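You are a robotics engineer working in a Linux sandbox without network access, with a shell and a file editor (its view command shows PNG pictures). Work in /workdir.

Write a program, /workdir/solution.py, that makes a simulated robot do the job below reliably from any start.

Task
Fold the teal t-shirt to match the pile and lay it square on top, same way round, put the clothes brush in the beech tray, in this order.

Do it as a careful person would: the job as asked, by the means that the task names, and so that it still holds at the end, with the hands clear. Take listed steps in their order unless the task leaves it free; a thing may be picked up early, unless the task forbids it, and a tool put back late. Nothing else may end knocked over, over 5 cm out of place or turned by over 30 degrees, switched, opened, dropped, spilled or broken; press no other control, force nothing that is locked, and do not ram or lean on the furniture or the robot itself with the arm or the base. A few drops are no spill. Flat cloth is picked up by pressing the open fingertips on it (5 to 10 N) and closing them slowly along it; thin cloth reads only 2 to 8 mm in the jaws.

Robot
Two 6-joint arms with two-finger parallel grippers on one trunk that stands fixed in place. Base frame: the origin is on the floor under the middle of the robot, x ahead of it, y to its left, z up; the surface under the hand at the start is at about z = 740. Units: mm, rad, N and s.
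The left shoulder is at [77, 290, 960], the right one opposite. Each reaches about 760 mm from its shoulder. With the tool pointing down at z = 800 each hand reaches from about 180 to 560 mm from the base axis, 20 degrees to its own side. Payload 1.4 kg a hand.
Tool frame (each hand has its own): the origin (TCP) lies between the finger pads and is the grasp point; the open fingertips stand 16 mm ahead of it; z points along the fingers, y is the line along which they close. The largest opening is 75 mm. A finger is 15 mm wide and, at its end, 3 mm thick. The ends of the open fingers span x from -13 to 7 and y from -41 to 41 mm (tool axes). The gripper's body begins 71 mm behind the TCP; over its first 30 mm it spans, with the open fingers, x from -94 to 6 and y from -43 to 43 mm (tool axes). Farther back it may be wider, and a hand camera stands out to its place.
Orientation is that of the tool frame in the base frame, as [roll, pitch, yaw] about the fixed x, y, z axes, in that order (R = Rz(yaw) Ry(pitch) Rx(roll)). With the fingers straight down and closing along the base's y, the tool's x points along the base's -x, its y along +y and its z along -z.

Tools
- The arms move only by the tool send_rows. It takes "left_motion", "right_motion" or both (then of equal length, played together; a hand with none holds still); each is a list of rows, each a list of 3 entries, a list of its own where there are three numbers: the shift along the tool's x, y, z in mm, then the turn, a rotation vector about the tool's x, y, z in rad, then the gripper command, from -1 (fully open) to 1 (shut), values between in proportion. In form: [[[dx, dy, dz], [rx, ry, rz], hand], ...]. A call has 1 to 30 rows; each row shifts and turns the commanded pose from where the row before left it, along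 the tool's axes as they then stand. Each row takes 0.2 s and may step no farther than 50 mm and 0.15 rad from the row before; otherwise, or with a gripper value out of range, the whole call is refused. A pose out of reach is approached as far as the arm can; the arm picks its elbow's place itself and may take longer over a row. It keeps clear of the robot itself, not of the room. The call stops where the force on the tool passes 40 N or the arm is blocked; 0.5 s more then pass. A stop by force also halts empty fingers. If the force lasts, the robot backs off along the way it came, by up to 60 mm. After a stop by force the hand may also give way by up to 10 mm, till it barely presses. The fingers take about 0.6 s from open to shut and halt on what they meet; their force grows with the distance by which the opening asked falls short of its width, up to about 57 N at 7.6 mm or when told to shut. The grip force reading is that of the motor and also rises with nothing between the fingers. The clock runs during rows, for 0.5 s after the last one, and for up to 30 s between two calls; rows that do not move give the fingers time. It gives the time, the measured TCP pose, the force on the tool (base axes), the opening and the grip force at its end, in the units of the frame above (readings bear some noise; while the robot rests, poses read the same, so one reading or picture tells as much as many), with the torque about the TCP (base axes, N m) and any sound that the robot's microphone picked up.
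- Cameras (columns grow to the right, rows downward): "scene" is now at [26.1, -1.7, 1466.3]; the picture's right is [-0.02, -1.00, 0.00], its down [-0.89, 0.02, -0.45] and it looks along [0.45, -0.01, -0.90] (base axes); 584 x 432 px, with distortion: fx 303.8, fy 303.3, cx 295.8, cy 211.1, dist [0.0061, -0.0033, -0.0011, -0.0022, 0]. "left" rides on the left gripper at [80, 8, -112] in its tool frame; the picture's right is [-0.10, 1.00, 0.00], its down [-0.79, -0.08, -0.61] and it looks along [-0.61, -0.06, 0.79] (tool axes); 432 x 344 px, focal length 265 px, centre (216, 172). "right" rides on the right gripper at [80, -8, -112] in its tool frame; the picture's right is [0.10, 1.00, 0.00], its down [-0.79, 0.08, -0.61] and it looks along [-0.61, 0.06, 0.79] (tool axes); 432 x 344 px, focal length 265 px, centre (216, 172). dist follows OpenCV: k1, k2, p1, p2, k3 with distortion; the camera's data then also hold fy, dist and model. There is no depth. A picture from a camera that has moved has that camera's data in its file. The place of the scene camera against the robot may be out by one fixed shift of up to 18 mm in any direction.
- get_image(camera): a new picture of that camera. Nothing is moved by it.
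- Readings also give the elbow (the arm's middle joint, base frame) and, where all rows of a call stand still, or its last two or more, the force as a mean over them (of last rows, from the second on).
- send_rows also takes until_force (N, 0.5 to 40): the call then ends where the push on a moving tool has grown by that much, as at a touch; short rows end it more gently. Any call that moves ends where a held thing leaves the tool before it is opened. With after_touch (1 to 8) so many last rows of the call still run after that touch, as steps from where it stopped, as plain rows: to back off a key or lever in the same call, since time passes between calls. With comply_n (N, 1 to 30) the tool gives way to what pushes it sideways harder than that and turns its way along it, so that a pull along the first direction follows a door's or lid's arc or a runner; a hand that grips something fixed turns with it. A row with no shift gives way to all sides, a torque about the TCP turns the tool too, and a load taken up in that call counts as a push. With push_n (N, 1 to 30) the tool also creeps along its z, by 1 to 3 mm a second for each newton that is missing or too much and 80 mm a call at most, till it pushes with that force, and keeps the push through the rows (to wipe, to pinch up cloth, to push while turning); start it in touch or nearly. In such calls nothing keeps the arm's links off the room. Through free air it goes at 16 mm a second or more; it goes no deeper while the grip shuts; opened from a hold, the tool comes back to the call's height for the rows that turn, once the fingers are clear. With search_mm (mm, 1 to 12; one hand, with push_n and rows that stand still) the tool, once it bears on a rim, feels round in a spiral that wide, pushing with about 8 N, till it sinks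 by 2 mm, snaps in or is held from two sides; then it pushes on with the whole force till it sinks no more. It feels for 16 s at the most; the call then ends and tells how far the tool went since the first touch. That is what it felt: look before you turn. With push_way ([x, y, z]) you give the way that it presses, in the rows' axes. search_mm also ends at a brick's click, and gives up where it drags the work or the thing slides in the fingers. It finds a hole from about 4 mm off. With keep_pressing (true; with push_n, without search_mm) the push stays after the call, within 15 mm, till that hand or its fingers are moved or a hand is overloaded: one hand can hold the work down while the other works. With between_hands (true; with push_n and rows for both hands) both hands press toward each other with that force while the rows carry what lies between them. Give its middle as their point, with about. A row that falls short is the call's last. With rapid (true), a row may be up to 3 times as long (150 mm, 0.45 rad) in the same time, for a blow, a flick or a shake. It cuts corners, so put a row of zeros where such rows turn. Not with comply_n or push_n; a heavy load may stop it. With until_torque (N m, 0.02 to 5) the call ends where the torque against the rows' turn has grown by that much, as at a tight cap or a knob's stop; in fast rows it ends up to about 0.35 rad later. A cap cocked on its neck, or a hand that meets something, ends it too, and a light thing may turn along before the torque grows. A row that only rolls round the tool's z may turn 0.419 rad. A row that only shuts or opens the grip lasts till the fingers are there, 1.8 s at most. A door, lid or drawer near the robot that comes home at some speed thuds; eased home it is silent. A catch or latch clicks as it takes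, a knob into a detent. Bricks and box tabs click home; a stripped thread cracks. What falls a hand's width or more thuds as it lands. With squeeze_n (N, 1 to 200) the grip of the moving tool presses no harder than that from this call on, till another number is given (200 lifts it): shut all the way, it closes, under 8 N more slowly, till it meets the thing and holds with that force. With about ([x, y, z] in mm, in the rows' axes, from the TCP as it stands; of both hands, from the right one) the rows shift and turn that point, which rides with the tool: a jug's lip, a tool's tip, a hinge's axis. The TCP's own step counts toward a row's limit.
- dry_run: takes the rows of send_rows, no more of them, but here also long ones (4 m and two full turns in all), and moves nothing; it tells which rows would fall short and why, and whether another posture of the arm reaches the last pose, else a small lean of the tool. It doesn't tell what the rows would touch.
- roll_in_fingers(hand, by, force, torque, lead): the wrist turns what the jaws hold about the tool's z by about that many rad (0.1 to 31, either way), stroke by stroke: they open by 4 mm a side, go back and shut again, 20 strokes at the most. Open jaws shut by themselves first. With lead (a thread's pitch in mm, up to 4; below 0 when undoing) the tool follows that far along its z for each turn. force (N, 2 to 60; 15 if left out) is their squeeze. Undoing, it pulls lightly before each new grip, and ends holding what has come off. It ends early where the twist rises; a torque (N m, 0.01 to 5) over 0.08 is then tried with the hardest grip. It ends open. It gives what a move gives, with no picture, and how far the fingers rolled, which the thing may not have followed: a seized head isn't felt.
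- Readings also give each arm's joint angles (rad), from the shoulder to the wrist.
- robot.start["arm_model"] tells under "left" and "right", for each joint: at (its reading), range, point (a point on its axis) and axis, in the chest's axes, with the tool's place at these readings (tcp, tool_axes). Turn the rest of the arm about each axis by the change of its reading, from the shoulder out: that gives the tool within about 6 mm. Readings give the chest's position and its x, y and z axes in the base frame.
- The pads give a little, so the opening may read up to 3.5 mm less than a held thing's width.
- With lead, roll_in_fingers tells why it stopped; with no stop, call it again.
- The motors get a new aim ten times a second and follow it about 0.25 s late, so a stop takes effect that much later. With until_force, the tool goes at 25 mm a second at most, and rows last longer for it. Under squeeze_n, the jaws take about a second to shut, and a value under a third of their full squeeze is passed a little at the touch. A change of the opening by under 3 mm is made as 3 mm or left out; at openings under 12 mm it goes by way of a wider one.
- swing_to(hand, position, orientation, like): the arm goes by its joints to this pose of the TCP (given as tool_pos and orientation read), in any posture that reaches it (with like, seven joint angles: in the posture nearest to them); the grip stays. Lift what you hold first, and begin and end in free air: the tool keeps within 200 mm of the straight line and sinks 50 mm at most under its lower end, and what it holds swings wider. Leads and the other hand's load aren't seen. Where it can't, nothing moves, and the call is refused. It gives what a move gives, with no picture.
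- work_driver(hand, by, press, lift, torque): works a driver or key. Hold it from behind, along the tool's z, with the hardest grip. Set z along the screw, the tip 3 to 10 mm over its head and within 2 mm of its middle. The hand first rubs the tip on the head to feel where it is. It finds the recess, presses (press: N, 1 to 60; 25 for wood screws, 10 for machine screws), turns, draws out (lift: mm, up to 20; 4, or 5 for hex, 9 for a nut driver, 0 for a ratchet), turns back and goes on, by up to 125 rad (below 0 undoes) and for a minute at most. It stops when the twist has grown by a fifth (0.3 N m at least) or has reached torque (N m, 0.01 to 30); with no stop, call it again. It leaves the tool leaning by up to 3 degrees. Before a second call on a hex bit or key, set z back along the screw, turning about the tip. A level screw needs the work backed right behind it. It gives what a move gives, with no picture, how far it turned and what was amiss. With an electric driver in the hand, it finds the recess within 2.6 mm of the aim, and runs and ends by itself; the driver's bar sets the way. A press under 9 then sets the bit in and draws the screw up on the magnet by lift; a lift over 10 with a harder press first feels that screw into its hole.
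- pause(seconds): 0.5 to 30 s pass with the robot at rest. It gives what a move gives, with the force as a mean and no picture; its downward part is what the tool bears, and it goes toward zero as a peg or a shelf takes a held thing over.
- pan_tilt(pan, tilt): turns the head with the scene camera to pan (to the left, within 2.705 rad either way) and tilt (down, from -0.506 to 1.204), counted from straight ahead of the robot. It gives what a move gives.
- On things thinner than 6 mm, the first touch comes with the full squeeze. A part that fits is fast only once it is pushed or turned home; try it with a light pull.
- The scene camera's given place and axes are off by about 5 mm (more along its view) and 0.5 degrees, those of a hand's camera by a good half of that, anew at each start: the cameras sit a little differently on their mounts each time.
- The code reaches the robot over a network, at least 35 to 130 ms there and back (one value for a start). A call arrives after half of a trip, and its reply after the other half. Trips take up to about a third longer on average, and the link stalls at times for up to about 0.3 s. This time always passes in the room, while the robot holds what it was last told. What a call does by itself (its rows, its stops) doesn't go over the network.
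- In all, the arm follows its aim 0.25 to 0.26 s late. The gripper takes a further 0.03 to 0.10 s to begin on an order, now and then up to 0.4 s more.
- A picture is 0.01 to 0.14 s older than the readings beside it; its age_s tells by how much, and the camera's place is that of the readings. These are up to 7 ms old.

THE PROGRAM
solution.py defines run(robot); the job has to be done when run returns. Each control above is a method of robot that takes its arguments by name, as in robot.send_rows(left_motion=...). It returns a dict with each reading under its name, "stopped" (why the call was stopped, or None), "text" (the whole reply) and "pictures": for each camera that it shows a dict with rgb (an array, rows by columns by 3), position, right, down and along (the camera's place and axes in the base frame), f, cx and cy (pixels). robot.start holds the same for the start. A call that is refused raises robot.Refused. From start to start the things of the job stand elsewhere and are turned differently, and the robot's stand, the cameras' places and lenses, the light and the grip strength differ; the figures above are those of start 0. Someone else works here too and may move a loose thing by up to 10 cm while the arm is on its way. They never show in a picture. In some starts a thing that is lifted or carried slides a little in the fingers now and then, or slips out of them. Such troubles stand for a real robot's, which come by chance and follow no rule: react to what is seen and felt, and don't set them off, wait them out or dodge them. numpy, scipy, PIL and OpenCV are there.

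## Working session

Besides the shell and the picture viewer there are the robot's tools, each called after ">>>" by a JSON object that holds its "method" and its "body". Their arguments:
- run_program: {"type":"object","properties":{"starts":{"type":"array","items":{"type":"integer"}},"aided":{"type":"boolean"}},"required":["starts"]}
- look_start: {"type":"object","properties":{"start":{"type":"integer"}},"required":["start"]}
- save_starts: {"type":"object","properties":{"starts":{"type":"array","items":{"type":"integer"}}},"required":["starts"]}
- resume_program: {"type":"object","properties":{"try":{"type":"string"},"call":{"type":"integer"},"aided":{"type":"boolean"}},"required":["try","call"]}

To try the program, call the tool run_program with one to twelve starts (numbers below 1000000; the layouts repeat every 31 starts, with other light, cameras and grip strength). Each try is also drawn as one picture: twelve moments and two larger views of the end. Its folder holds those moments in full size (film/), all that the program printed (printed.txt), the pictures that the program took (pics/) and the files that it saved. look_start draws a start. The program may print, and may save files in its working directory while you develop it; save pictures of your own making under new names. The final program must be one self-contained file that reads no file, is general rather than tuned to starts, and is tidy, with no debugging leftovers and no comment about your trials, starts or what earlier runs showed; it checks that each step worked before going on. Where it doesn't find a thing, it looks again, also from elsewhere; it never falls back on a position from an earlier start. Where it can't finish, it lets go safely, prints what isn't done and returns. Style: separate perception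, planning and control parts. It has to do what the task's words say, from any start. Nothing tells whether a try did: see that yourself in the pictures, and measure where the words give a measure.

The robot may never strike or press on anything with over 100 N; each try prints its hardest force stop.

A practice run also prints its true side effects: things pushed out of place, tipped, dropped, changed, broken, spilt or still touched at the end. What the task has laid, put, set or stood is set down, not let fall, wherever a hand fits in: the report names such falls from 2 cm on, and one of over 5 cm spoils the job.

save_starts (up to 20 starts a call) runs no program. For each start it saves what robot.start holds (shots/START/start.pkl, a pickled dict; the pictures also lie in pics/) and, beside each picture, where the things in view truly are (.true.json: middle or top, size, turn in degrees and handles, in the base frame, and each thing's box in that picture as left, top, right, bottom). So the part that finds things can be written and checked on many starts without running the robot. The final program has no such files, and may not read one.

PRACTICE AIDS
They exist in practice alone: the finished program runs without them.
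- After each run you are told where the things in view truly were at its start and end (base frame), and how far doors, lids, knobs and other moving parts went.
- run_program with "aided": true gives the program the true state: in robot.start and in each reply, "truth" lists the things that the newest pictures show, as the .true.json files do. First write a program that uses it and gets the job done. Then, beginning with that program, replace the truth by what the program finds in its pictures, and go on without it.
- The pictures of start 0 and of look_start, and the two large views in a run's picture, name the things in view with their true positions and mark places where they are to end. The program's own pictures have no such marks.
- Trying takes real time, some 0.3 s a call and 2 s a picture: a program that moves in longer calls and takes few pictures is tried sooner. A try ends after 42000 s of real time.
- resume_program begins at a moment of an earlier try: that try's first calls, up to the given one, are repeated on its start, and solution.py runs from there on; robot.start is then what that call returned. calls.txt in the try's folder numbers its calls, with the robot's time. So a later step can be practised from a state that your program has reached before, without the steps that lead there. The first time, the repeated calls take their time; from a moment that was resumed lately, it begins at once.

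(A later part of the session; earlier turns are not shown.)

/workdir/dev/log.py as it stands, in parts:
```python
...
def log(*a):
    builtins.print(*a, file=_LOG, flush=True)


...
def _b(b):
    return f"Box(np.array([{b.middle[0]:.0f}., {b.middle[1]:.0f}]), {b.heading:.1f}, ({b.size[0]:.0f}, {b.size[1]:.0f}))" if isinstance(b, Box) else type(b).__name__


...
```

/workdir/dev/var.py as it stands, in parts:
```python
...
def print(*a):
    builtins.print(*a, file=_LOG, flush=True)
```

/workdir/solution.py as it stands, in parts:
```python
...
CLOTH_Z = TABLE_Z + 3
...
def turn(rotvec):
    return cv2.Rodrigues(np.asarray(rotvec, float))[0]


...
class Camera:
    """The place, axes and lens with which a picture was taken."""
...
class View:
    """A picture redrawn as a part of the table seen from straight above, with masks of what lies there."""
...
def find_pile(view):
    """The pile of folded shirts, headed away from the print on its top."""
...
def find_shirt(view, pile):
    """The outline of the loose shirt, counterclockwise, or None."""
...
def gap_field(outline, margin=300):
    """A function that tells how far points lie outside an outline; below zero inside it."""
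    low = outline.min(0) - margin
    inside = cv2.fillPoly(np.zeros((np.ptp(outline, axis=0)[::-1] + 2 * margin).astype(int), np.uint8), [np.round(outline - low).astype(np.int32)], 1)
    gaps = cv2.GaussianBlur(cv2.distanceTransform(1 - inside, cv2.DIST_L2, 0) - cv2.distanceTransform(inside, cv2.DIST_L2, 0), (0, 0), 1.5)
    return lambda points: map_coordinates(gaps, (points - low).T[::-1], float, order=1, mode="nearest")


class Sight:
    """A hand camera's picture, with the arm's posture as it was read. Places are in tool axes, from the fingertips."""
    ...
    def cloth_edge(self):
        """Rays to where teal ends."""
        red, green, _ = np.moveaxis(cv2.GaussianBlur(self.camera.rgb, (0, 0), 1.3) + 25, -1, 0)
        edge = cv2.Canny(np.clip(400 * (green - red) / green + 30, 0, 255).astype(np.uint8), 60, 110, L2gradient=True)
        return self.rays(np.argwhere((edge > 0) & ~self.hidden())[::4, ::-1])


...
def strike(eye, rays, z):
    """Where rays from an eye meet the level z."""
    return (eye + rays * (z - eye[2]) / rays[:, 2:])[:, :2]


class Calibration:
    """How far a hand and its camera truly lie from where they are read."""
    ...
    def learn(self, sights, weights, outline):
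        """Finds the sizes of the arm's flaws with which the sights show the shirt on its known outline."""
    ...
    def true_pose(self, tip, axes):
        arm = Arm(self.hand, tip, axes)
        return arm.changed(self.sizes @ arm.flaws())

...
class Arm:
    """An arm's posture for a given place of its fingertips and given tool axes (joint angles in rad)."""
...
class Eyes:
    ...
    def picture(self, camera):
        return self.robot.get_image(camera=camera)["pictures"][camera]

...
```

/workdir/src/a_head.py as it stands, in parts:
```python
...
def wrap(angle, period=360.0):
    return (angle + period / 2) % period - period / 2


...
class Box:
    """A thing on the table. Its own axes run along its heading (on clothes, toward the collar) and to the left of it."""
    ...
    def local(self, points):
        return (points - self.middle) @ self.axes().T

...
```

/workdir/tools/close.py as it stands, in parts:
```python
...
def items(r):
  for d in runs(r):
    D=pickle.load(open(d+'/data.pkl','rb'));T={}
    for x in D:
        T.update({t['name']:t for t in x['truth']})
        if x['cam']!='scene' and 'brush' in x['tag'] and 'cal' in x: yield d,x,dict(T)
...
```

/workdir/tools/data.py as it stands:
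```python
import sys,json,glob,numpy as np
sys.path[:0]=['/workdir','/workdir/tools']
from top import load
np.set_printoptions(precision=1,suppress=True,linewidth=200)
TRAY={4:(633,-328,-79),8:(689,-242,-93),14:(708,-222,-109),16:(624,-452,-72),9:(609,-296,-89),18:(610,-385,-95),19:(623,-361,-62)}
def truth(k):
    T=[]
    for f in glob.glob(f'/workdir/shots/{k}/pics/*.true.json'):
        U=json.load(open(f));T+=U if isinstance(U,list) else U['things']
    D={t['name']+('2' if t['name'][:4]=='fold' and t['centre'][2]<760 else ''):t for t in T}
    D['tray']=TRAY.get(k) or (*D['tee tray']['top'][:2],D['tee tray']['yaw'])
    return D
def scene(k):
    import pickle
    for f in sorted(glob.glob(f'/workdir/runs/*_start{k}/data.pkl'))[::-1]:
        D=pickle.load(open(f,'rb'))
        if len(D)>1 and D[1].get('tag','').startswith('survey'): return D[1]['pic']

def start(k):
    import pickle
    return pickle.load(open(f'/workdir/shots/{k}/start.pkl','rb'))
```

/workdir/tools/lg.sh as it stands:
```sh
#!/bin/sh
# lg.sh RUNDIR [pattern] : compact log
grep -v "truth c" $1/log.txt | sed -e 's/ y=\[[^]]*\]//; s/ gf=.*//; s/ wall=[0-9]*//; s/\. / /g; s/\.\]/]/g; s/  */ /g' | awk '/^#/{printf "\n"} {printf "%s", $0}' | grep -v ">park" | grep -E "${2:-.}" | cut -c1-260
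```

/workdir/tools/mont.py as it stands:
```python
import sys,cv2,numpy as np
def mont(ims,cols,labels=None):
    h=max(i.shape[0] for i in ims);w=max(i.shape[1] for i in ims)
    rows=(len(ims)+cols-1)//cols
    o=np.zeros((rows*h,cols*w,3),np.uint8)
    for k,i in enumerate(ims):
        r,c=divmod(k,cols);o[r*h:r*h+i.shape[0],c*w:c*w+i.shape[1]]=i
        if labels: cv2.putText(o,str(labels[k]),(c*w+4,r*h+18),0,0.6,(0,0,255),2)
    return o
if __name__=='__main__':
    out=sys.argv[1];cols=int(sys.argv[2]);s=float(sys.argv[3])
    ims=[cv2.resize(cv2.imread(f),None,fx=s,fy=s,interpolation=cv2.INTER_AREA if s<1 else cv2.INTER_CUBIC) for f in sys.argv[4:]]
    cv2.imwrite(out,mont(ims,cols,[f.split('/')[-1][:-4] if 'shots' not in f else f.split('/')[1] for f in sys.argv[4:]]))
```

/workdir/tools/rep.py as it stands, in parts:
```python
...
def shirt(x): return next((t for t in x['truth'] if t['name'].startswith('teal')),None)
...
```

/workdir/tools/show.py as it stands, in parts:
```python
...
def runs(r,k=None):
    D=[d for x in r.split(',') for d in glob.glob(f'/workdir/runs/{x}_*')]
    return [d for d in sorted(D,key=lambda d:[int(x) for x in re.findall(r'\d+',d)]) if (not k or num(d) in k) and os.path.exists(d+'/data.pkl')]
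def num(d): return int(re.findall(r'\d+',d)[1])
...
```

View /workdir/v/a.png

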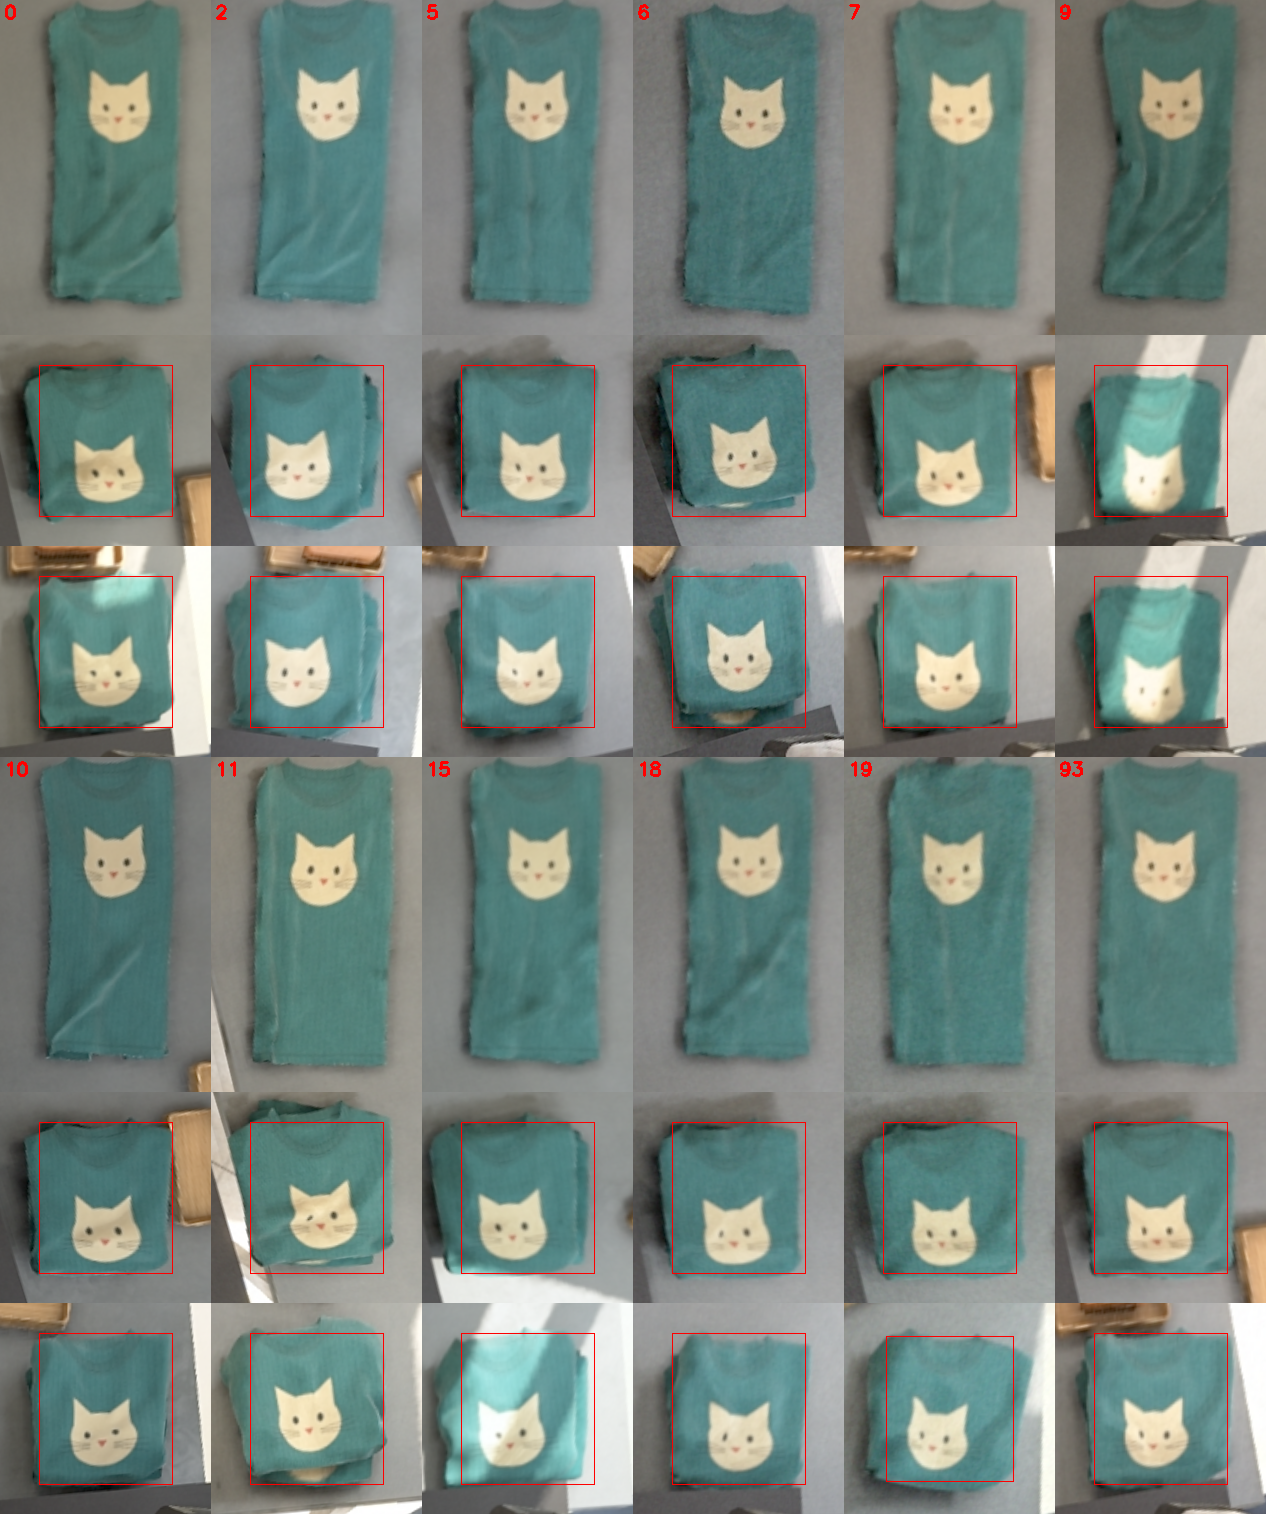

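```bash
cd /workdir && for k in 0 2 5 6 7 9 10 11 15 18 19 93; do echo -n "$k: "; sh tools/lg.sh runs/040_start$k "feel_table" | sed -e 's/.*t=[0-9.]* //' -e 's/tip=\[ *[-0-9]* *[-0-9]* *\([0-9]*\)\] err=[^F]*F=\[ *[-0-9]* *[-0-9]* *\([-0-9]*\)\] op=[0-9.]*/\1(\2)/g' | tr -s ' ' | tr '\n' '|'; echo; done; grep -h TEXT runs/040_*/log.txt | cut -c1-150 | sed 's/[0-9.]\+/N/g' | sort | uniq -c; sh tools/lg.sh runs/040_start10 "brush" | sed -e 's/rot=[0-9]* z=\[[^]]*\]//g; s/put_brush_in_tray>shift_brush//; s/Box(np.array//g' | cut -c1-200 | sed -n 1,34p
```

```text
0: z=[-0.01 -0.23 -0.97] F=[-2 2 6] op=74.8|z=[-0.04 0.17 -0.99] F=[-2 -2 8] op=57.1|z=[-0.2 0.05 -0.98] F=[-3 1 2] op=0.0|z=[-0.04 -0.31 -0.95] F=[-3 -2 4] op=75.1|
2: z=[ 0.01 -0.23 -0.97] F=[-1 0 10] op=74.7|z=[-0.05 0.18 -0.98] F=[-1 -1 12] op=56.3|z=[-0.21 0.07 -0.98] F=[-1 0 4] op=0.0|z=[ 0.01 -0.31 -0.95] F=[-1 -1 6] op=75.0|
5: z=[-0.02 -0.24 -0.97] F=[-2 0 8] op=74.5|z=[-0 0.18 -0.98] F=[-2 -2 12] op=56.9|z=[-0.22 0.08 -0.97] F=[ 1 -2 5] op=0.0|z=[ 0.07 -0.28 -0.96] F=[0 2 5] op=74.9|
6: z=[-0.01 -0.23 -0.97] F=[-0 0 6] op=74.5|z=[-0.04 0.17 -0.98] F=[-2 -0 8] op=56.3|z=[-0.2 0.06 -0.98] F=[-2 -1 2] op=0.0|z=[ 0.01 -0.31 -0.95] F=[-1 1 4] op=74.9|
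7: z=[-0 -0.24 -0.97] F=[-2 1 6] op=75.0|z=[-0.05 0.17 -0.98] F=[-1 -1 8] op=56.5|z=[-0.21 0.06 -0.98] F=[-3 -0 4] op=0.0|z=[-0.01 -0.31 -0.95] F=[-1 1 4] op=75.0|
9: z=[ 0 -0.23 -0.97] F=[-1 2 8] op=74.6|z=[-0.05 0.17 -0.98] F=[-2 -2 8] op=56.6|z=[-0.17 0.14 -0.98] F=[-1 -1 6] op=0.0|z=[ 0.03 -0.17 -0.98] F=[-4 -2 8] op=75.0|
10: z=[ 0 -0.24 -0.97] F=[-2 0 4] op=74.5|z=[-0.03 0.17 -0.98] F=[-3 -1 8] op=55.4|z=[-0.2 0.06 -0.98] F=[-2 1 2] op=0.0|z=[-0.04 -0.31 -0.95] F=[-1 0 4] op=74.9|
11: z=[-0.01 -0.24 -0.97] F=[-1 -1 5] op=74.4|z=[ 0.05 0.16 -0.99] F=[-4 -0 10] op=55.5|z=[-0.08 0.15 -0.99] F=[-1 -2 4] op=55.5|z=[-0.2 0.05 -0.98] F=[-3 1 4] op=0.0|z=[-0.21 0.07 -0.98] F=[-1 0 3] op=0.0|z=[-0.07 -0.3 -0.95] F=[-2 -1 3] op=75.0|
15: z=[ 0 -0.24 -0.97] F=[-2 2 7] op=74.6|z=[-0.03 0.17 -0.99] F=[-2 -1 9] op=55.4|z=[-0.02 0.16 -0.99] F=[-2 -2 8] op=55.4|z=[-0.19 0.05 -0.98] F=[-2 1 3] op=0.0|z=[-0.07 -0.31 -0.95] F=[-0 -0 4] op=74.9|
18: z=[-0.01 -0.23 -0.97] F=[-1 1 6] op=74.4|z=[-0.04 0.17 -0.98] F=[-1 -0 8] op=56.9|z=[-0.21 0.04 -0.98] F=[ 0 -1 2] op=0.0|z=[ 0 -0.31 -0.95] F=[-1 -2 3] op=74.6|
19: z=[-0 -0.23 -0.97] F=[-2 1 4] op=75.0|z=[-0.02 0.17 -0.99] F=[-1 -1 9] op=55.0|z=[-0.2 0.05 -0.98] F=[-1 0 3] op=0.0|z=[-0.06 -0.3 -0.95] F=[-1 -1 4] op=75.0|
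93: z=[-0 -0.24 -0.97] F=[-2 0 8] op=74.5|z=[-0.04 0.17 -0.98] F=[-2 -1 8] op=56.2|z=[-0.04 0.16 -0.99] F=[-2 -0 5] op=56.2|z=[-0.2 0.04 -0.98] F=[-3 0 2] op=0.0|z=[-0.04 -0.31 -0.95] F=[-0 -0 4] op=75.1|
      2    TEXT ["right hand out of reach, approached as far as the arm can: row N (row N: the arm would meet the robot's body; short by N mm and N rad)
      2    TEXT ["stopped in row N (left hand): the force on the tool changed by as much as was asked; the commanded pose now lies on the row's line, as far a
     55    TEXT ["stopped in row N (right hand): the force on the tool changed by as much as was asked; the commanded pose now lies on the row's line, as far 
      1    TEXT ['stopped in row N (left hand): the held thing left the tool; the commanded pose is now the measured one']
#3 pic scene survey truth folded [312.0, -294.0, 771.0] 2.0 truth folded [309.0, -290.0, 750.0] -1.0 SEEN pile ([313., -294]), 1.2, (234, 204)) SEEN tray ([533., -172]), 79.7, (191, 102)) NOTE find_br
#34 pic scene survey>calibrate_hands>see_shirt truth folded [312.0, -294.0, 771.0] 2.0 truth folded [309.0, -290.0, 750.0] -1.0 SEEN t-shirt ndarray NOTE find_brush ([310., 464]), 69.6, (118, 43)) SEE
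#35 survey>shift_brush>grasp_brush t=54.4  l tip=[307 463 821] err=[-3 -1 -1]  F=[-1 -1 -0] op=75.1
#36 pic left survey>shift_brush>grasp_brush NOTE find_brush ([309., 461]), 70.7, (118, 43))
#37 survey>shift_brush>grasp_brush>lower t=57.9  l tip=[306 461 752] err=[-2 0 -0]  F=[0 0 0] op=75.1
#38 survey>shift_brush>grasp_brush t=59.9  l tip=[307 460 751] err=[-2 -1 -1]  F=[-1 -0 2] op=39.2
#39 survey>shift_brush t=61.7  l tip=[284 529 765] err=[-1 -1 -1]  F=[-2 -2 -1] op=39.2
#40 survey>shift_brush>lower t=62.9  l tip=[285 530 751] err=[-0 0 -0]  F=[-0 -0 0] op=39.2
#41 survey>shift_brush>let_go t=65.0  l tip=[285 530 823] err=[-0 -0 1]  F=[-0 -1 -1] op=57.2
#43 pic scene survey truth folded [312.0, -294.0, 771.0] 2.0 truth folded [309.0, -290.0, 750.0] -1.0 NOTE find_brush ([286., 534]), 79.5, (118, 43)) SEEN brush ([286., 534]), 79.5, (118, 43)) SEEN t-
#103 pic scene return_pile>push_pile>see_pile truth folded [311.0, -298.0, 771.0] -5.0 truth folded [320.0, -288.0, 750.0] 1.0 SEEN pile ([316., -291]), -7.5, (234, 204)) NOTE find_brush ([286., 534])
#104 >grasp_brush t=219.2  l tip=[285 534 823] err=[-1 -0 1]  F=[-2 -3 -1] op=74.9
#105 pic left >grasp_brush NOTE find_brush ([284., 531]), 80.7, (118, 43))
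#106 >grasp_brush>lower t=222.8  l tip=[281 530 753] err=[-4 -1 1]  F=[ 0 -1 2] op=74.9
#107 >grasp_brush t=224.8  l tip=[280 529 751] err=[-4 -2 -1]  F=[-0 -1 2] op=39.2
#108  t=227.7  l tip=[313 383 768] err=[-1 2 2]  F=[0 0 0] op=39.2
#109  t=230.1  l tip=[355 193 768] err=[-2 2 2]  F=[-3 3 2] op=39.1
#110  t=232.9 stopped in row 9 (left hand): the held thing left the tool; the commanded pose is now the measured one l tip=[394 26 792] err=[-6 26 1]  F=[ 1 0 -1] op=0.0 TEXT ['stopped in row 9 (left 
#111  t=233.6  l tip=[399 2 793] err=[-1 2 2]  F=[-5 5 0] op=0.0
#112 >let_go t=235.8  l tip=[399 3 859] err=[-1 3 -2]  F=[ 0 0 -1] op=57.1
#114 pic scene put_brush_in_tray truth folded [311.0, -298.0, 771.0] -5.0 truth folded [320.0, -288.0, 750.0] 1.0 NOTE find_brush ([392., 73]), 6.4, (118, 43)) SEEN brush ([392., 73]), 6.4, (118, 43))
#115 >grasp_brush t=242.2  r tip=[380 71 814] err=[-11 -1 -8]  F=[-6 -7 -0] op=74.9
#116 pic right >grasp_brush NOTE find_brush ([390., 72]), 6.2, (118, 43))
#117 >grasp_brush>lower t=244.1 stopped in row 6 (right hand): the force on the tool changed by as much as was asked; the commanded pose now lies on the row's line, as far along as the tool got r tip=
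#118 >grasp_brush>let_go t=246.4  r tip=[381 76 867] err=[ 1 5 14]  F=[5 4 1] op=74.9
#119 >grasp_brush t=247.3  r tip=[388 76 834] err=[-2 5 12]  F=[-2 -3 -0] op=74.9
#120 pic right >grasp_brush NOTE find_brush ([391., 70]), 6.4, (118, 43))
#121 >grasp_brush>lower t=249.4 stopped in row 5 (right hand): the force on the tool changed by as much as was asked; the commanded pose now lies on the row's line, as far along as the tool got r tip=
#122 >grasp_brush>let_go t=251.4  r tip=[389 74 877] err=[2 2 8]  F=[-3 -2 -1] op=74.9
#123 >grasp_brush t=252.3  r tip=[394 73 832] err=[ 3 2 10]  F=[3 4 1] op=74.9
#124 pic right >grasp_brush NOTE find_brush ([390., 71]), 6.6, (118, 43))
#125 >grasp_brush>lower t=254.3 stopped in row 5 (right hand): the force on the tool changed by as much as was asked; the commanded pose now lies on the row's line, as far along as the tool got r tip=
#126 >grasp_brush>let_go t=256.3  r tip=[391 67 865] err=[-1 -1 -7]  F=[-1 -2 -1] op=74.9
#128 pic scene put_brush_in_tray truth folded [311.0, -298.0, 771.0] -5.0 truth folded [320.0, -288.0, 750.0] 1.0 NOTE find_brush ([391., 72]), 6.4, (118, 43)) SEEN brush ([391., 72]), 6.4, (118, 43))
```

```bash
cd /workdir && f() { sh tools/lg.sh runs/$1 "put_brush" | grep " r tip" | sed -e 's/ z=\[[^]]*\]//g; s/put_brush_in_tray>shift_brush//; s/(right hand).*tool got r tip/ r/; s/TEXT.*//' | cut -c1-150 | head -$2; echo; }; f 039_start10 7; f 040_start15 9; f 040_start18 12; f 040_start0 6; f 040_start6 40 | tail -22; ls runs/040_start15; grep -n "" runs/040_start15/calls.txt | sed -n 120,126p | cut -c1-250
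```

```text
#112 >grasp_brush t=236.4  r tip=[398 -0 825] err=[-1 -2 3] rot=1 F=[-5 -5 0] op=75.1
#114 >grasp_brush t=239.8  r tip=[392 -1 752] err=[-2 -2 0] rot=0 F=[ 0 -1 1] op=39.4
#115  t=240.6  r tip=[386 -5 755] err=[ -6 -4 -11] rot=1 F=[ 4 3 -1] op=39.4
#116  t=243.7  r tip=[519 -91 793] err=[-2 -1 0] rot=0 F=[ 1 -0 -0] op=39.4
#117  t=245.0  r tip=[ 530 -174 789] err=[-3 -2 -3] rot=1 F=[ 9 3 -2] op=39.4
#119  t=246.9  r tip=[ 530 -174 758] err=[-1 -2 0] rot=0 F=[4 2 0] op=39.4
#120 >let_go t=249.0  r tip=[ 530 -172 828] err=[-1 -0 0] rot=0 F=[-5 -2 -2] op=57.4

#130 >grasp_brush t=277.5  r tip=[403 -2 821] err=[ 0 -2 -1] rot=0 F=[-5 -5 0] op=74.9
#132 >grasp_brush>lower t=281.3  r tip=[400 -3 751] err=[-0 -2 -1] rot=0 F=[-1 -0 1] op=74.9
#133 >grasp_brush t=283.2  r tip=[401 -3 751] err=[ 0 -1 -1] rot=0 F=[-0 -1 1] op=39.3
#134  t=285.2  r tip=[463 -91 765] err=[ 1 -3 -0] rot=1 F=[ 0 -0 -0] op=39.3
#135  t=287.2  r tip=[ 536 -193 790] err=[ 1 -2 -1] rot=0 F=[-7 -1 0] op=39.3
#136  t=289.2  r tip=[ 618 -314 797] err=[-3 -3 -6] rot=1 F=[-7 0 -1] op=39.3
#138  t=290.1  r tip=[ 624 -313 798] err=[ 1 -4 0] rot=1 F=[ 6 -0 -0] op=39.3
#139 >lower t=291.4 stopped in row 2  r=[ 622 -312 794] err=[-0 -3 26] rot=1 z=[ 0.
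#140  t=293.4  r tip=[ 563 -225 795] err=[3 0 2] rot=1 F=[ 4 -0 0] op=39.3

#126 >grasp_brush t=262.3  r tip=[397 0 823] err=[-2 -0 1] rot=0 F=[-6 -5 -1] op=74.9
#128 >grasp_brush>lower t=266.1  r tip=[393 0 753] err=[-1 1 1] rot=1 F=[1 0 1] op=74.9
#129 >grasp_brush t=267.8  r tip=[393 0 752] err=[-2 0 -0] rot=0 F=[1 1 3] op=39.4
#130  t=270.1  r tip=[ 451 -110 765] err=[-4 0 -2] rot=1 F=[-2 -0 -1] op=39.4
#131  t=272.2  r tip=[ 525 -238 790] err=[-3 1 -2] rot=0 F=[-8 -1 0] op=39.1
#132  t=274.5  r tip=[ 610 -384 793] err=[-2 2 -2] rot=0 F=[ 2 -0 -1] op=39.1
#134  t=275.5  r tip=[ 609 -384 786] err=[-1 2 -3] rot=0 F=[ 6 -0 -1] op=39.1
#135 >lower t=276.8 stopped in row 4  r=[ 607 -384 774] err=[-3 2 15] rot=0 z=[ 0.1
#136  t=279.4  r tip=[ 549 -277 789] err=[-0 -1 -3] rot=0 F=[ 2 -1 -0] op=39.1
#137  t=281.3  r tip=[ 474 -148 789] err=[-2 -1 -3] rot=0 F=[-2 -1 -0] op=39.1
#138  t=283.5  r tip=[392 -3 790] err=[-1 -4 -2] rot=0 F=[-4 -4 -1] op=39.1
#139 >lower t=286.1 stopped in row 8  r=[391 -3 772] err=[-2 -3 20] rot=1 z=[-0 -0.

#123 >grasp_brush t=256.7  r tip=[401 4 822] err=[-1 1 -0] rot=1 F=[-1 -0 -0] op=75.1
#125 >grasp_brush>lower t=260.6  r tip=[402 4 752] err=[-2 2 0] rot=1 F=[-1 -0 0] op=75.1
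#126 >grasp_brush t=263.2  r tip=[400 2 750] err=[-4 0 -2] rot=1 F=[-2 -1 2] op=39.4
#127  t=265.6  r tip=[ 463 -101 789] err=[-3 0 -2] rot=1 F=[-4 -1 -1] op=39.4
#128  t=267.8  r tip=[ 528 -226 785] err=[-2 -1 -6] rot=1 F=[ 7 1 -2] op=39.4
#129  t=269.9  r tip=[ 518 -364 787] err=[-4 0 -3] rot=1 F=[ 5 -2 -2] op=39.4

#146  t=299.1  r tip=[402 -4 790] err=[-2 -1 -2] rot=1 F=[-0 0 -2] op=39.5
#147 >lower t=301.8  r tip=[402 -3 752] err=[-1 -0 0] rot=0 F=[-0 -0 -0] op=39.5
#148 >let_go t=303.9  r tip=[401 -4 822] err=[-2 -0 -1] rot=0 F=[-4 -3 -1] op=57.4
#151 >grasp_brush t=310.4  r tip=[403 -4 824] err=[-1 -1 2] rot=1 F=[-5 -4 -1] op=73.5
#153 >grasp_brush>lower t=314.2  r tip=[400 -2 752] err=[-1 0 0] rot=0 F=[ 1 -1 0] op=73.5
#154 >grasp_brush t=316.0  r tip=[400 -2 752] err=[-1 0 -0] rot=0 F=[2 1 1] op=39.5
#155  t=318.8  r tip=[ 503 -137 790] err=[-1 -2 -2] rot=1 F=[-7 -2 -0] op=39.5
#156  t=321.2  r tip=[ 615 -286 795] err=[-7 -1 -8] rot=1 F=[-5 0 -2] op=39.5
#158  t=322.1  r tip=[ 617 -286 795] err=[-4 -2 -2] rot=0 F=[-6 -0 -1] op=39.5
#159 >lower t=323.4 stopped in row 3  r=[ 615 -286 789] err=[-6 -1 21] rot=0 z=[ 0.
#160  t=326.1  r tip=[ 517 -153 789] err=[-0 -1 -3] rot=1 F=[ 3 1 -1] op=39.5
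#161  t=328.6  r tip=[402 -3 789] err=[ 2 -1 -2] rot=1 F=[ 4 4 -2] op=39.5
#162 >lower t=331.3  r tip=[404 -1 753] err=[4 1 1] rot=1 F=[-1 0 0] op=39.5
#163 >let_go t=333.5  r tip=[402 -2 822] err=[ 3 -0 -0] rot=1 F=[ 1 1 -1] op=57.4
#166 >grasp_brush t=340.0  r tip=[413 -3 824] err=[ 5 -3 2] rot=1 F=[-6 -7 -0] op=73.5
#168 >grasp_brush>lower t=343.8  r tip=[407 -1 754] err=[ 5 -0 2] rot=1 F=[-1 1 1] op=73.5
#169 >grasp_brush t=345.6  r tip=[406 -2 752] err=[ 4 -1 0] rot=1 F=[-2 -2 -0] op=39.5
#170  t=348.4  r tip=[ 512 -137 792] err=[ 4 -2 -0] rot=1 F=[-8 -4 -1] op=39.5
#171  t=350.9  r tip=[ 623 -285 803] err=[ 1 -0 -1] rot=1 F=[-8 -1 -2] op=39.5
#173  t=351.8  r tip=[ 629 -285 804] err=[4 1 6] rot=1 F=[1 1 0] op=39.5
#174 >lower t=352.9 stopped in row 2  r=[ 626 -286 798] err=[ 1 -0 29] rot=1 z=[ 0.

calls.txt
data.pkl
film
film.png
log.txt
pics
printed.txt
solution.py
120:120 252.9 s send_rows
121:121 252.9 s get_image
122:122 256.7 s send_rows
123:123 258.5 s send_rows
124:124 261.3 s send_rows
125:125 263.7 s send_rows
126:126 266.4 s send_rows
```

```bash
cd /workdir && cat > tools/skim.py <<'E'
"""skim.py RUNS [starts]: per low move: touch height, heights of the groups (upward force), shear of bottom box against top after it"""
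import sys;sys.path.insert(0,'/workdir/tools')
from show import *
for d in runs(sys.argv[1],[int(k) for k in sys.argv[2:]]):
    L=open(d+'/log.txt').read();Z={};out=[]
    for blk in L.split('\n#'):
        head=blk.split('\n')[0]
        if not re.search('fetch_pile|return_pile',head): continue
        for h,p,f in re.findall(r'    (\w) tip=\[(.*?)\] .*F=\[(.*?)\]',blk):
            z=float(p.split()[2]);f=float(f.split()[2])
            if z<765: Z.setdefault(h,[]).append(('[%.0f]' if 'feel' in head else '%.0f'+'*'*(f>4))%(z-740))
        T=[Box(np.array(eval(c)[:2]),float(y),0) for c,y in re.findall(r'truth folded +(\[.*\]) (\S+)',blk)]
        if 'pic scene' in head and Z:
            out.append(' '.join(h+':'+' '.join(z[1:]) for h,z in Z.items())+(' => %.0f %.0f %.0f'%(*T[0].local(T[1].middle),wrap(T[1].heading-T[0].heading)) if len(T)==2 else ''));Z={}
    print(num(d),' | '.join(out))
E
python3 tools/skim.py 040; python3 tools/skim.py 039 0 6 7 10 15
```

```text
0 r:[4] 5 8 13 9 4 7 8 10 => -4 -0 -2 | l:[9] 20 21 21 r:[1] 4 2 1 6 => 8 12 -2 | l:[8] 16 16 19 20 23 r:[3] 5 6 8 8 9 => 5 7 5 | r:[3] 6 7 6 8 5 11 => 4 7 5
2 r:[4] 3 9 10 10 5 8 9 8 => -2 -2 -5 | l:[7] 20 18 18 19 r:[3] 6 6 7 7 => 6 8 -5 | l:[5] 14 15 14 13 r:[-1] 2 3 4 6 => 9 6 3 | r:[10] 15 12 14 18 14 12 12 15 => 10 13 0
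5 r:[3] 2 4 3 4 => -2 2 -3 | l:[6] 18 17 19 r:[1] 2 3 4* => 6 5 -4 | l:[7] 18 22 r:[1] 2 3 2 => 4 9 10 | r:[2] 3 3 3 5 6 4 4 11 => 3 8 11
6 r:[3] 2 6 4 9 10 => -4 2 -2 | l:[8] 22 23 23 r:[0] 2 1 1 3 => 6 18 -4 | l:[9] 21 22 22 r:[0] 1 4 1 5 4 => 29 23 14 | r:[3] 4 7 7 10 4 7 9 10 => 27 15 13
7 r:[3] 1 7 7 8 => -2 2 -4 | l:[5] 14 17 17 17 r:[2] 6 4 2 2 => 8 9 -4 | l:[4] 13 15 16* 24 24 r:[1] 3 6 5 6 6 => 8 18 8 | r:[2] 5 6 14 3 4 9 => 4 12 8
9 r:[3] 2 3 7 11 2 5 6 6 => -3 3 -2 | l:[7] 17 19 r:[1] 2 4* => 4 15 -1 | l:[6] 19 r:[2] 2 4 => -7 9 12 | r:[4] 4 5 7 13 6 6 8 11 => -5 11 12
10 r:[3] 5 7 9 7 => -2 1 -3 | l:[7] 18 22 21 22 r:[1] 4 3 3 3 => 7 8 -5 | l:[7] 16 19 21 24* r:[1] 3 5 5 5 => 9 11 7 | r:[3] 5 7 7 10 => 8 11 6
11 r:[4] 5 10 9 8 => -0 1 -3 | l:[8] 17 21 24 r:[1] 2 3 3 3 => 15 6 -9 | l:[10] 23 24 r:[1] 2 2 => 14 3 -9 | l:[-3] -2 -1 r:[1] 2 5 => 42 11 -1 | l:[8] 16 17 17 17 16 r:[1] 2 2 3 5 5 => 44 -1 4 | r:[1] 4 5 12 2 3 10 => 40 10 4
15 r:[3] 2 6 8 9 4 7 7 7 => -2 3 -2 | l:[6] 15 18 19 r:[1] 3 3* 5* => 11 16 1 | l:[15] r:[1] 3 2 2 => 7 19 -2 | l:[6] 13 14 16 14 14 r:[1] 2 2 4 6 7 => 2 8 7 | r:[3] 5 6 7 8 8 9 => 3 14 4
18 r:[4] 2 6 11 8 4 7 8 8 => -4 0 -2 | l:[5] 16 18 19 18 r:[0] 3 1 1 2 => 8 4 -2 | l:[5] 14 15 17 19* r:[1] 3 4 4 5 7 => 6 15 6 | r:[4] 7 7 7 11 7 7 6 10 => 4 10 6
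19 r:[3] 2 8 12 15 10 15 18 17* 22 21 => -8 -20 -5 | l:[6] 16 17 16 18 r:[1] 2 2 2 3 => 9 -2 -2 | l:[6] 14 13 17 19 22 r:[1] 2 2 3 4 6 => 5 12 8 | r:[3] 5 6 7 8 9 4 6 7 7 10 => 7 9 6
93 r:[5] 4 9 11 11 3 6 7 12 => -4 0 -3 | l:[7] 17 19 19 r:[1] 4 3* 6* => 3 6 -1 | l:[6] 18 19 19* r:[1] 3 4 3 => 8 1 -2 | l:[7] 16 17 19 20* r:[1] 3 3 5 7 7 => 8 15 8 | r:[2] 5 6 7 6 7 9 => 6 9 7
0 r:3 6 4 9 3 2 2 7 => -2 3 -3 | l:12 10 10 10 r:5 2 2 3 => 3 3 -4 | l:10 10 12 9 9 r:2 2 2 2 4 => 7 5 2 | r:4 4 6 12 3 3 2 5 => 3 0 2
6 r:2 4 4 5 8 => -4 1 -2 | l:11 9 9 14 r:3 2 1 4 => 7 3 -3 | l:9 10 15 15 18 r:3 2 3 6 6 => 6 4 4 | r:4 7 4 4 7 => 6 3 3
7 r:2 5 4 5 => -1 1 -4 | l:11 8 9 8 r:4 2 2 2 => 5 4 -3 | l:9 14 17 19* r:2 4 5 4 => 8 8 4 | r:3 5 12 5 3 6 => 4 6 4
10 r:4 5 6 5 => -2 1 -2 | l:8 9 8 8 r:4 2 3 3 => 4 3 -4 | l:8 8 14 16* 17 r:3 3 4 5 4 => 7 4 3 | r:4 5 12 4 3 6 => 8 6 2
15 r:2 3 6 8 3 3 3 4 => -2 2 -3 | l:8 7 8 9 r:3 3 4 5 => 7 4 -3 | l: => 7 4 -3 | l:7 11 13 14 r:2 3 5 7 => 10 4 3 | r:5 4 4 9 5 3 3 5 => 12 8 3
```

```bash
cd /workdir && for k in 2 15 0 6; do sh tools/lg.sh runs/040_start$k "fold_onto|cal " | sed -e 's/ z=\[[^]]*\]//g; s/fold_onto_pile>//; s/!! strain.*//;s/Box(np.array//g;s/.*NOTE cal/cal/' | cut -c1-190; echo; done; ls runs/040_start2/film runs/040_start2/pics | head -40 | tr '\n' ' '
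```

```text
cal right [ 1 -26 -5] [-8 3 3] [-2 1 7]
cal left [5 2 3] [-1 -0 3] [-0 -0 -4]
#84 take_cloth>pinch t=164.5  l tip=[359 218 767] err=[-3 1 -3] rot=1 F=[0 1 2] op=41.1 r tip=[520 176 772] err=[-0 0 2] rot=2 F=[-3 -4 1] op=41.3
#85 take_cloth>pinch t=169.0  l tip=[359 219 742] err=[-6 2 -5] rot=1 F=[ 0 -1 -2] op=5.4 r tip=[530 184 762] err=[10 8 15] rot=3 F=[ 1 -0 6] op=3.0 PINCH left [358 219] 5.4
#86 pic left take_cloth PINCH right [516 175] 3.0
#87 pic right take_cloth
#88 carry_cloth t=171.2  l tip=[359 219 769] err=[ 2 -1 4] rot=1 F=[ 1 0 -3] op=5.4 r tip=[530 181 769] err=[1 9 4] rot=2 F=[ 0 2 -1] op=3.0 
#89 carry_cloth t=178.2  l tip=[ 244 -119 890] err=[ 34 114 90] rot=45 F=[ 1 -2 1] op=5.1 r tip=[ 413 -186 888] err=[ 35 109 88] rot=20 F=[-0 1 -3] op=3.0
#90 carry_cloth t=183.4  l tip=[ 213 -231 805] err=[2 2 5] rot=14 F=[-2 4 1] op=4.6 r tip=[ 358 -282 800] err=[-20 14 -0] rot=34 F=[-1 0 1] op=3.0 
#91 carry_cloth t=186.6  l tip=[ 194 -206 873] err=[-3 1 -0] rot=8 F=[ 1 -6 1] op=32.2 r tip=[ 395 -284 869] err=[-8 -0 -4] rot=8 F=[ 2 -1 -1] op=32.2
#93 pic scene see_pile truth folded [331.0, -168.0, 771.0] 71.0 truth folded [325.0, -159.0, 750.0] 66.0 SEEN pile ([318., -163]), 72.5, (234, 204))

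cal right [ 15 -12 -0] [-2 -0 1] [-4 1 -1]
cal left [ 1 12 -6] [-2 3 4] [ 2 2 -1]
#88 take_cloth>pinch t=176.8  l tip=[359 209 769] err=[-2 0 -1] rot=3 F=[ 0 -1 2] op=40.9 r tip=[520 170 769] err=[ 0 -2 -1] rot=8 F=[-2 -4 1] op=43.6
#89 take_cloth>pinch t=181.6  l tip=[366 208 749] err=[ 3 -0 2] rot=3 F=[ 2 -1 1] op=6.9 r tip=[525 174 748] err=[5 2 1] rot=8 F=[-2 -4 6] op=4.0 PINCH left [356 210] 6.9
#90 pic left take_cloth PINCH right [515 170] 4.0
#91 pic right take_cloth
#92 carry_cloth t=183.8  l tip=[364 206 767] err=[ 0 -0 2] rot=4 F=[ 0 0 -1] op=6.6 r tip=[522 167 758] err=[-3 0 -7] rot=8 F=[ 4 5 -2] op=4.0 
#93 carry_cloth t=191.5  l tip=[299 -18 882] err=[ 74 231 82] rot=41 F=[ 1 -4 -1] op=6.3 r tip=[453 -60 877] err=[ 66 231 77] rot=46 F=[-3 -2 -1] op=4.0
#94 carry_cloth t=197.5  l tip=[ 235 -248 805] err=[10 1 5] rot=10 F=[-2 8 1] op=5.9 r tip=[ 385 -288 799] err=[-2 3 -1] rot=2 F=[-0 0 4] op=4.0 
#95 carry_cloth t=202.0  l tip=[ 211 -228 886] err=[-1 -2 13] rot=12 F=[ 1 -3 0] op=32.3 r tip=[ 413 -276 875] err=[1 1 2] rot=8 F=[ 1 -1 -1] op=32.3
#97 pic scene see_pile truth folded [354.0, -178.0, 771.0] 76.0 truth folded [337.0, -167.0, 750.0] 74.0 SEEN pile ([328., -172]), 82.4, (234, 204))

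cal right [ 9 -6 -4] [-0 -1 2] [-1 -0 1]
cal left [2 2 0] [-1 -0 -1] [-0 5 -3]
#81 take_cloth>pinch t=159.9  l tip=[364 206 770] err=[-1 -0 0] rot=1 F=[-0 -0 2] op=40.8 r tip=[519 173 775] err=[-2 1 5] rot=4 F=[-1 -2 2] op=41.1
#82 take_cloth>pinch t=164.6  l tip=[365 205 745] err=[-1 -1 -2] rot=1 F=[ 1 -1 -0] op=4.4 r tip=[524 175 752] err=[3 4 5] rot=3 F=[-2 -1 5] op=3.1 PINCH left [360 208] 4.4
#83 pic left take_cloth PINCH right [516 171] 3.1
#84 pic right take_cloth
#85 carry_cloth t=166.8  l tip=[363 204 768] err=[-0 -1 3] rot=2 F=[ 0 -0 -4] op=4.4 r tip=[521 169 762] err=[-3 3 -3] rot=3 F=[ 2 3 -1] op=3.1 
#86 carry_cloth t=173.4  l tip=[ 280 -129 893] err=[ 31 120 93] rot=59 F=[-1 6 -1] op=4.4 r tip=[ 435 -164 891] err=[ 25 126 91] rot=51 F=[2 1 0] op=2.7
#87 carry_cloth t=178.2  l tip=[ 261 -250 808] err=[12 -1 8] rot=7 F=[ 4 -3 3] op=4.1 r tip=[ 403 -287 799] err=[-7 3 -1] rot=1 F=[-1 0 3] op=2.7 
#88 carry_cloth t=182.5  l tip=[ 234 -233 893] err=[-0 -7 20] rot=3 F=[ 0 3 -0] op=31.6 r tip=[ 433 -275 877] err=[-1 2 4] rot=1 F=[ 3 -0 -1] op=31.6
#90 pic scene see_pile truth folded [353.0, -169.0, 771.0] 77.0 truth folded [343.0, -158.0, 750.0] 75.0 SEEN pile ([349., -170]), 78.6, (234, 204))

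cal right [ 11 -11 -3] [-2 0 -2] [ 2 -0 4]
cal left [-3 11 -8] [0 3 1] [-4 4 2]
#77 take_cloth>pinch t=152.2  l tip=[361 202 768] err=[-2 1 -2] rot=1 F=[1 1 2] op=42.7 r tip=[523 161 770] err=[-3 -1 -0] rot=3 F=[-1 -1 1] op=41.3
#78 take_cloth>pinch t=156.8  l tip=[371 202 750] err=[6 2 3] rot=2 F=[2 0 1] op=4.2 r tip=[533 168 753] err=[6 6 6] rot=4 F=[5 6 3] op=5.2 PINCH left [358 202] 4.2
#79 pic left take_cloth PINCH right [521 161] 5.2
#80 pic right take_cloth
#81 carry_cloth t=158.9  l tip=[370 203 767] err=[1 1 2] rot=2 F=[ 0 -1 -2] op=4.2 r tip=[531 161 761] err=[-2 2 -4] rot=3 F=[ 7 9 -3] op=5.2 
#82 carry_cloth t=165.8  l tip=[284 -81 889] err=[ 52 173 89] rot=48 F=[ 2 -3 0] op=3.8 r tip=[ 444 -128 887] err=[ 49 173 87] rot=32 F=[ 4 2 -1] op=4.9
#83 carry_cloth t=171.2  l tip=[ 237 -256 804] err=[ 4 -2 4] rot=9 F=[ 2 -2 2] op=3.8 r tip=[ 393 -299 800] err=[-2 3 -0] rot=1 F=[0 0 3] op=4.5 
#84 carry_cloth t=174.8  l tip=[ 215 -231 876] err=[-4 -1 3] rot=10 F=[-1 4 -0] op=31.8 r tip=[ 420 -286 873] err=[-0 2 0] rot=8 F=[ 1 -0 -1] op=31.8
#86 pic scene see_pile truth folded [328.0, -200.0, 771.0] 70.0 truth folded [324.0, -169.0, 750.0] 71.0 SEEN pile ([342., -182]), 77.0, (234, 204))

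runs/040_start2/film: 00_0s.png 01_18s.png 02_37s.png 03_56s.png 04_80s.png 05_113s.png 06_127s.png 07_160s.png 08_191s.png 09_222s.png 10_250s.png 11_284s.png  runs/040_start2/pics: 000_left.json 000_left.png 000_right.json 000_right.png 000_scene.json 000_scene.png 002_scene.json 002_scene.png 004_scene.json 004_scene.png 006_right.json 006_right.png 009_right.json 009_right.png 011_right.json 011_right.png 014_right.json 014_right.png 016_right.json 016_right.png 018_right.json 018_right.png 021_right.json 021_right.png 025_left.json 
```

```bash
cd /workdir && cat > tools/cal.py <<'E'
"""cal.py RUN start hand : the calibration sights' cloth edges laid on the scene outline"""
import sys;sys.path.insert(0,'/workdir/tools')
from show import *
import solution as S
S.log=lambda *a:None
def load(d,h):
    D=pickle.load(open(d+'/data.pkl','rb'));X=[x for x in D if x['cam']==h and 'calibrate' in x['tag']][:7]
    v=View(Camera(D[1]['pic'],X[0]['fix']));shirt=find_shirt(v,find_pile(v))
    return [Sight(x['pic'],Arm(h,*x['poses'][h]),x['op'][h]) for x in X],shirt,D
def hits(c,s):
    tip,axes=c.true_pose(s.arm.tip,s.arm.axes)
    return strike(tip+axes@(s.eye+c.mount[:3]),s.cloth_edge()@turn(c.mount[3:]).T@axes.T,CLOTH_Z+1)
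if __name__=='__main__':
    h=sys.argv[3];Si,shirt,D=load(runs(sys.argv[1],[int(sys.argv[2])])[0],h);c=Calibration(h);c.learn(Si,[1]*6+[2],shirt)
    print(c.sizes.round(1),c.mount.round(3))
    im=np.full((520,760,3),255,'u1');px=lambda p:np.round(np.stack([shirt[:,1].mean()+380-p[:,1],shirt[:,0].mean()+260-p[:,0]],1)).astype('i4')
    cv2.polylines(im,[px(shirt)],True,(0,0,0));g=gap_field(shirt)
    for s,col in zip(Si,[(0,0,255),(0,160,0),(255,0,0),(0,160,255),(200,0,200),(160,160,0),(90,90,90)]):
        p=hits(c,s);print(len(p),np.percentile(g(p),(10,50,90)).round())
        for q in px(p): cv2.circle(im,tuple(map(int,q)),1,col,-1)
    P=mont([cv2.resize(np.array(s.picture['rgb'],'u1')[:,:,::-1],(190,151)) for s in Si],4)
    cv2.imwrite('/workdir/v/a.png',np.vstack([im,P[:,:760]]))
E
python3 tools/cal.py 040 2 right
```

```text
[ 0.8  1.3  0.2  1.3  0.5  0.4 -0.   0.2 -1.2  1.9  1.9 -2.3  1.1  2.8  2.1  2.6  0.4  0.2 -0.3 -1.1] [-2.4  1.4  6.9  0.  -0.   0. ]
178 [-49.   8.  49.]
238 [-118.   -9.   26.]
271 [-58.  52. 299.]
174 [-9. 10. 36.]
244 [-92. -11.  91.]
224 [ -3. 246. 315.]
198 [-10.   2.  19.]
```

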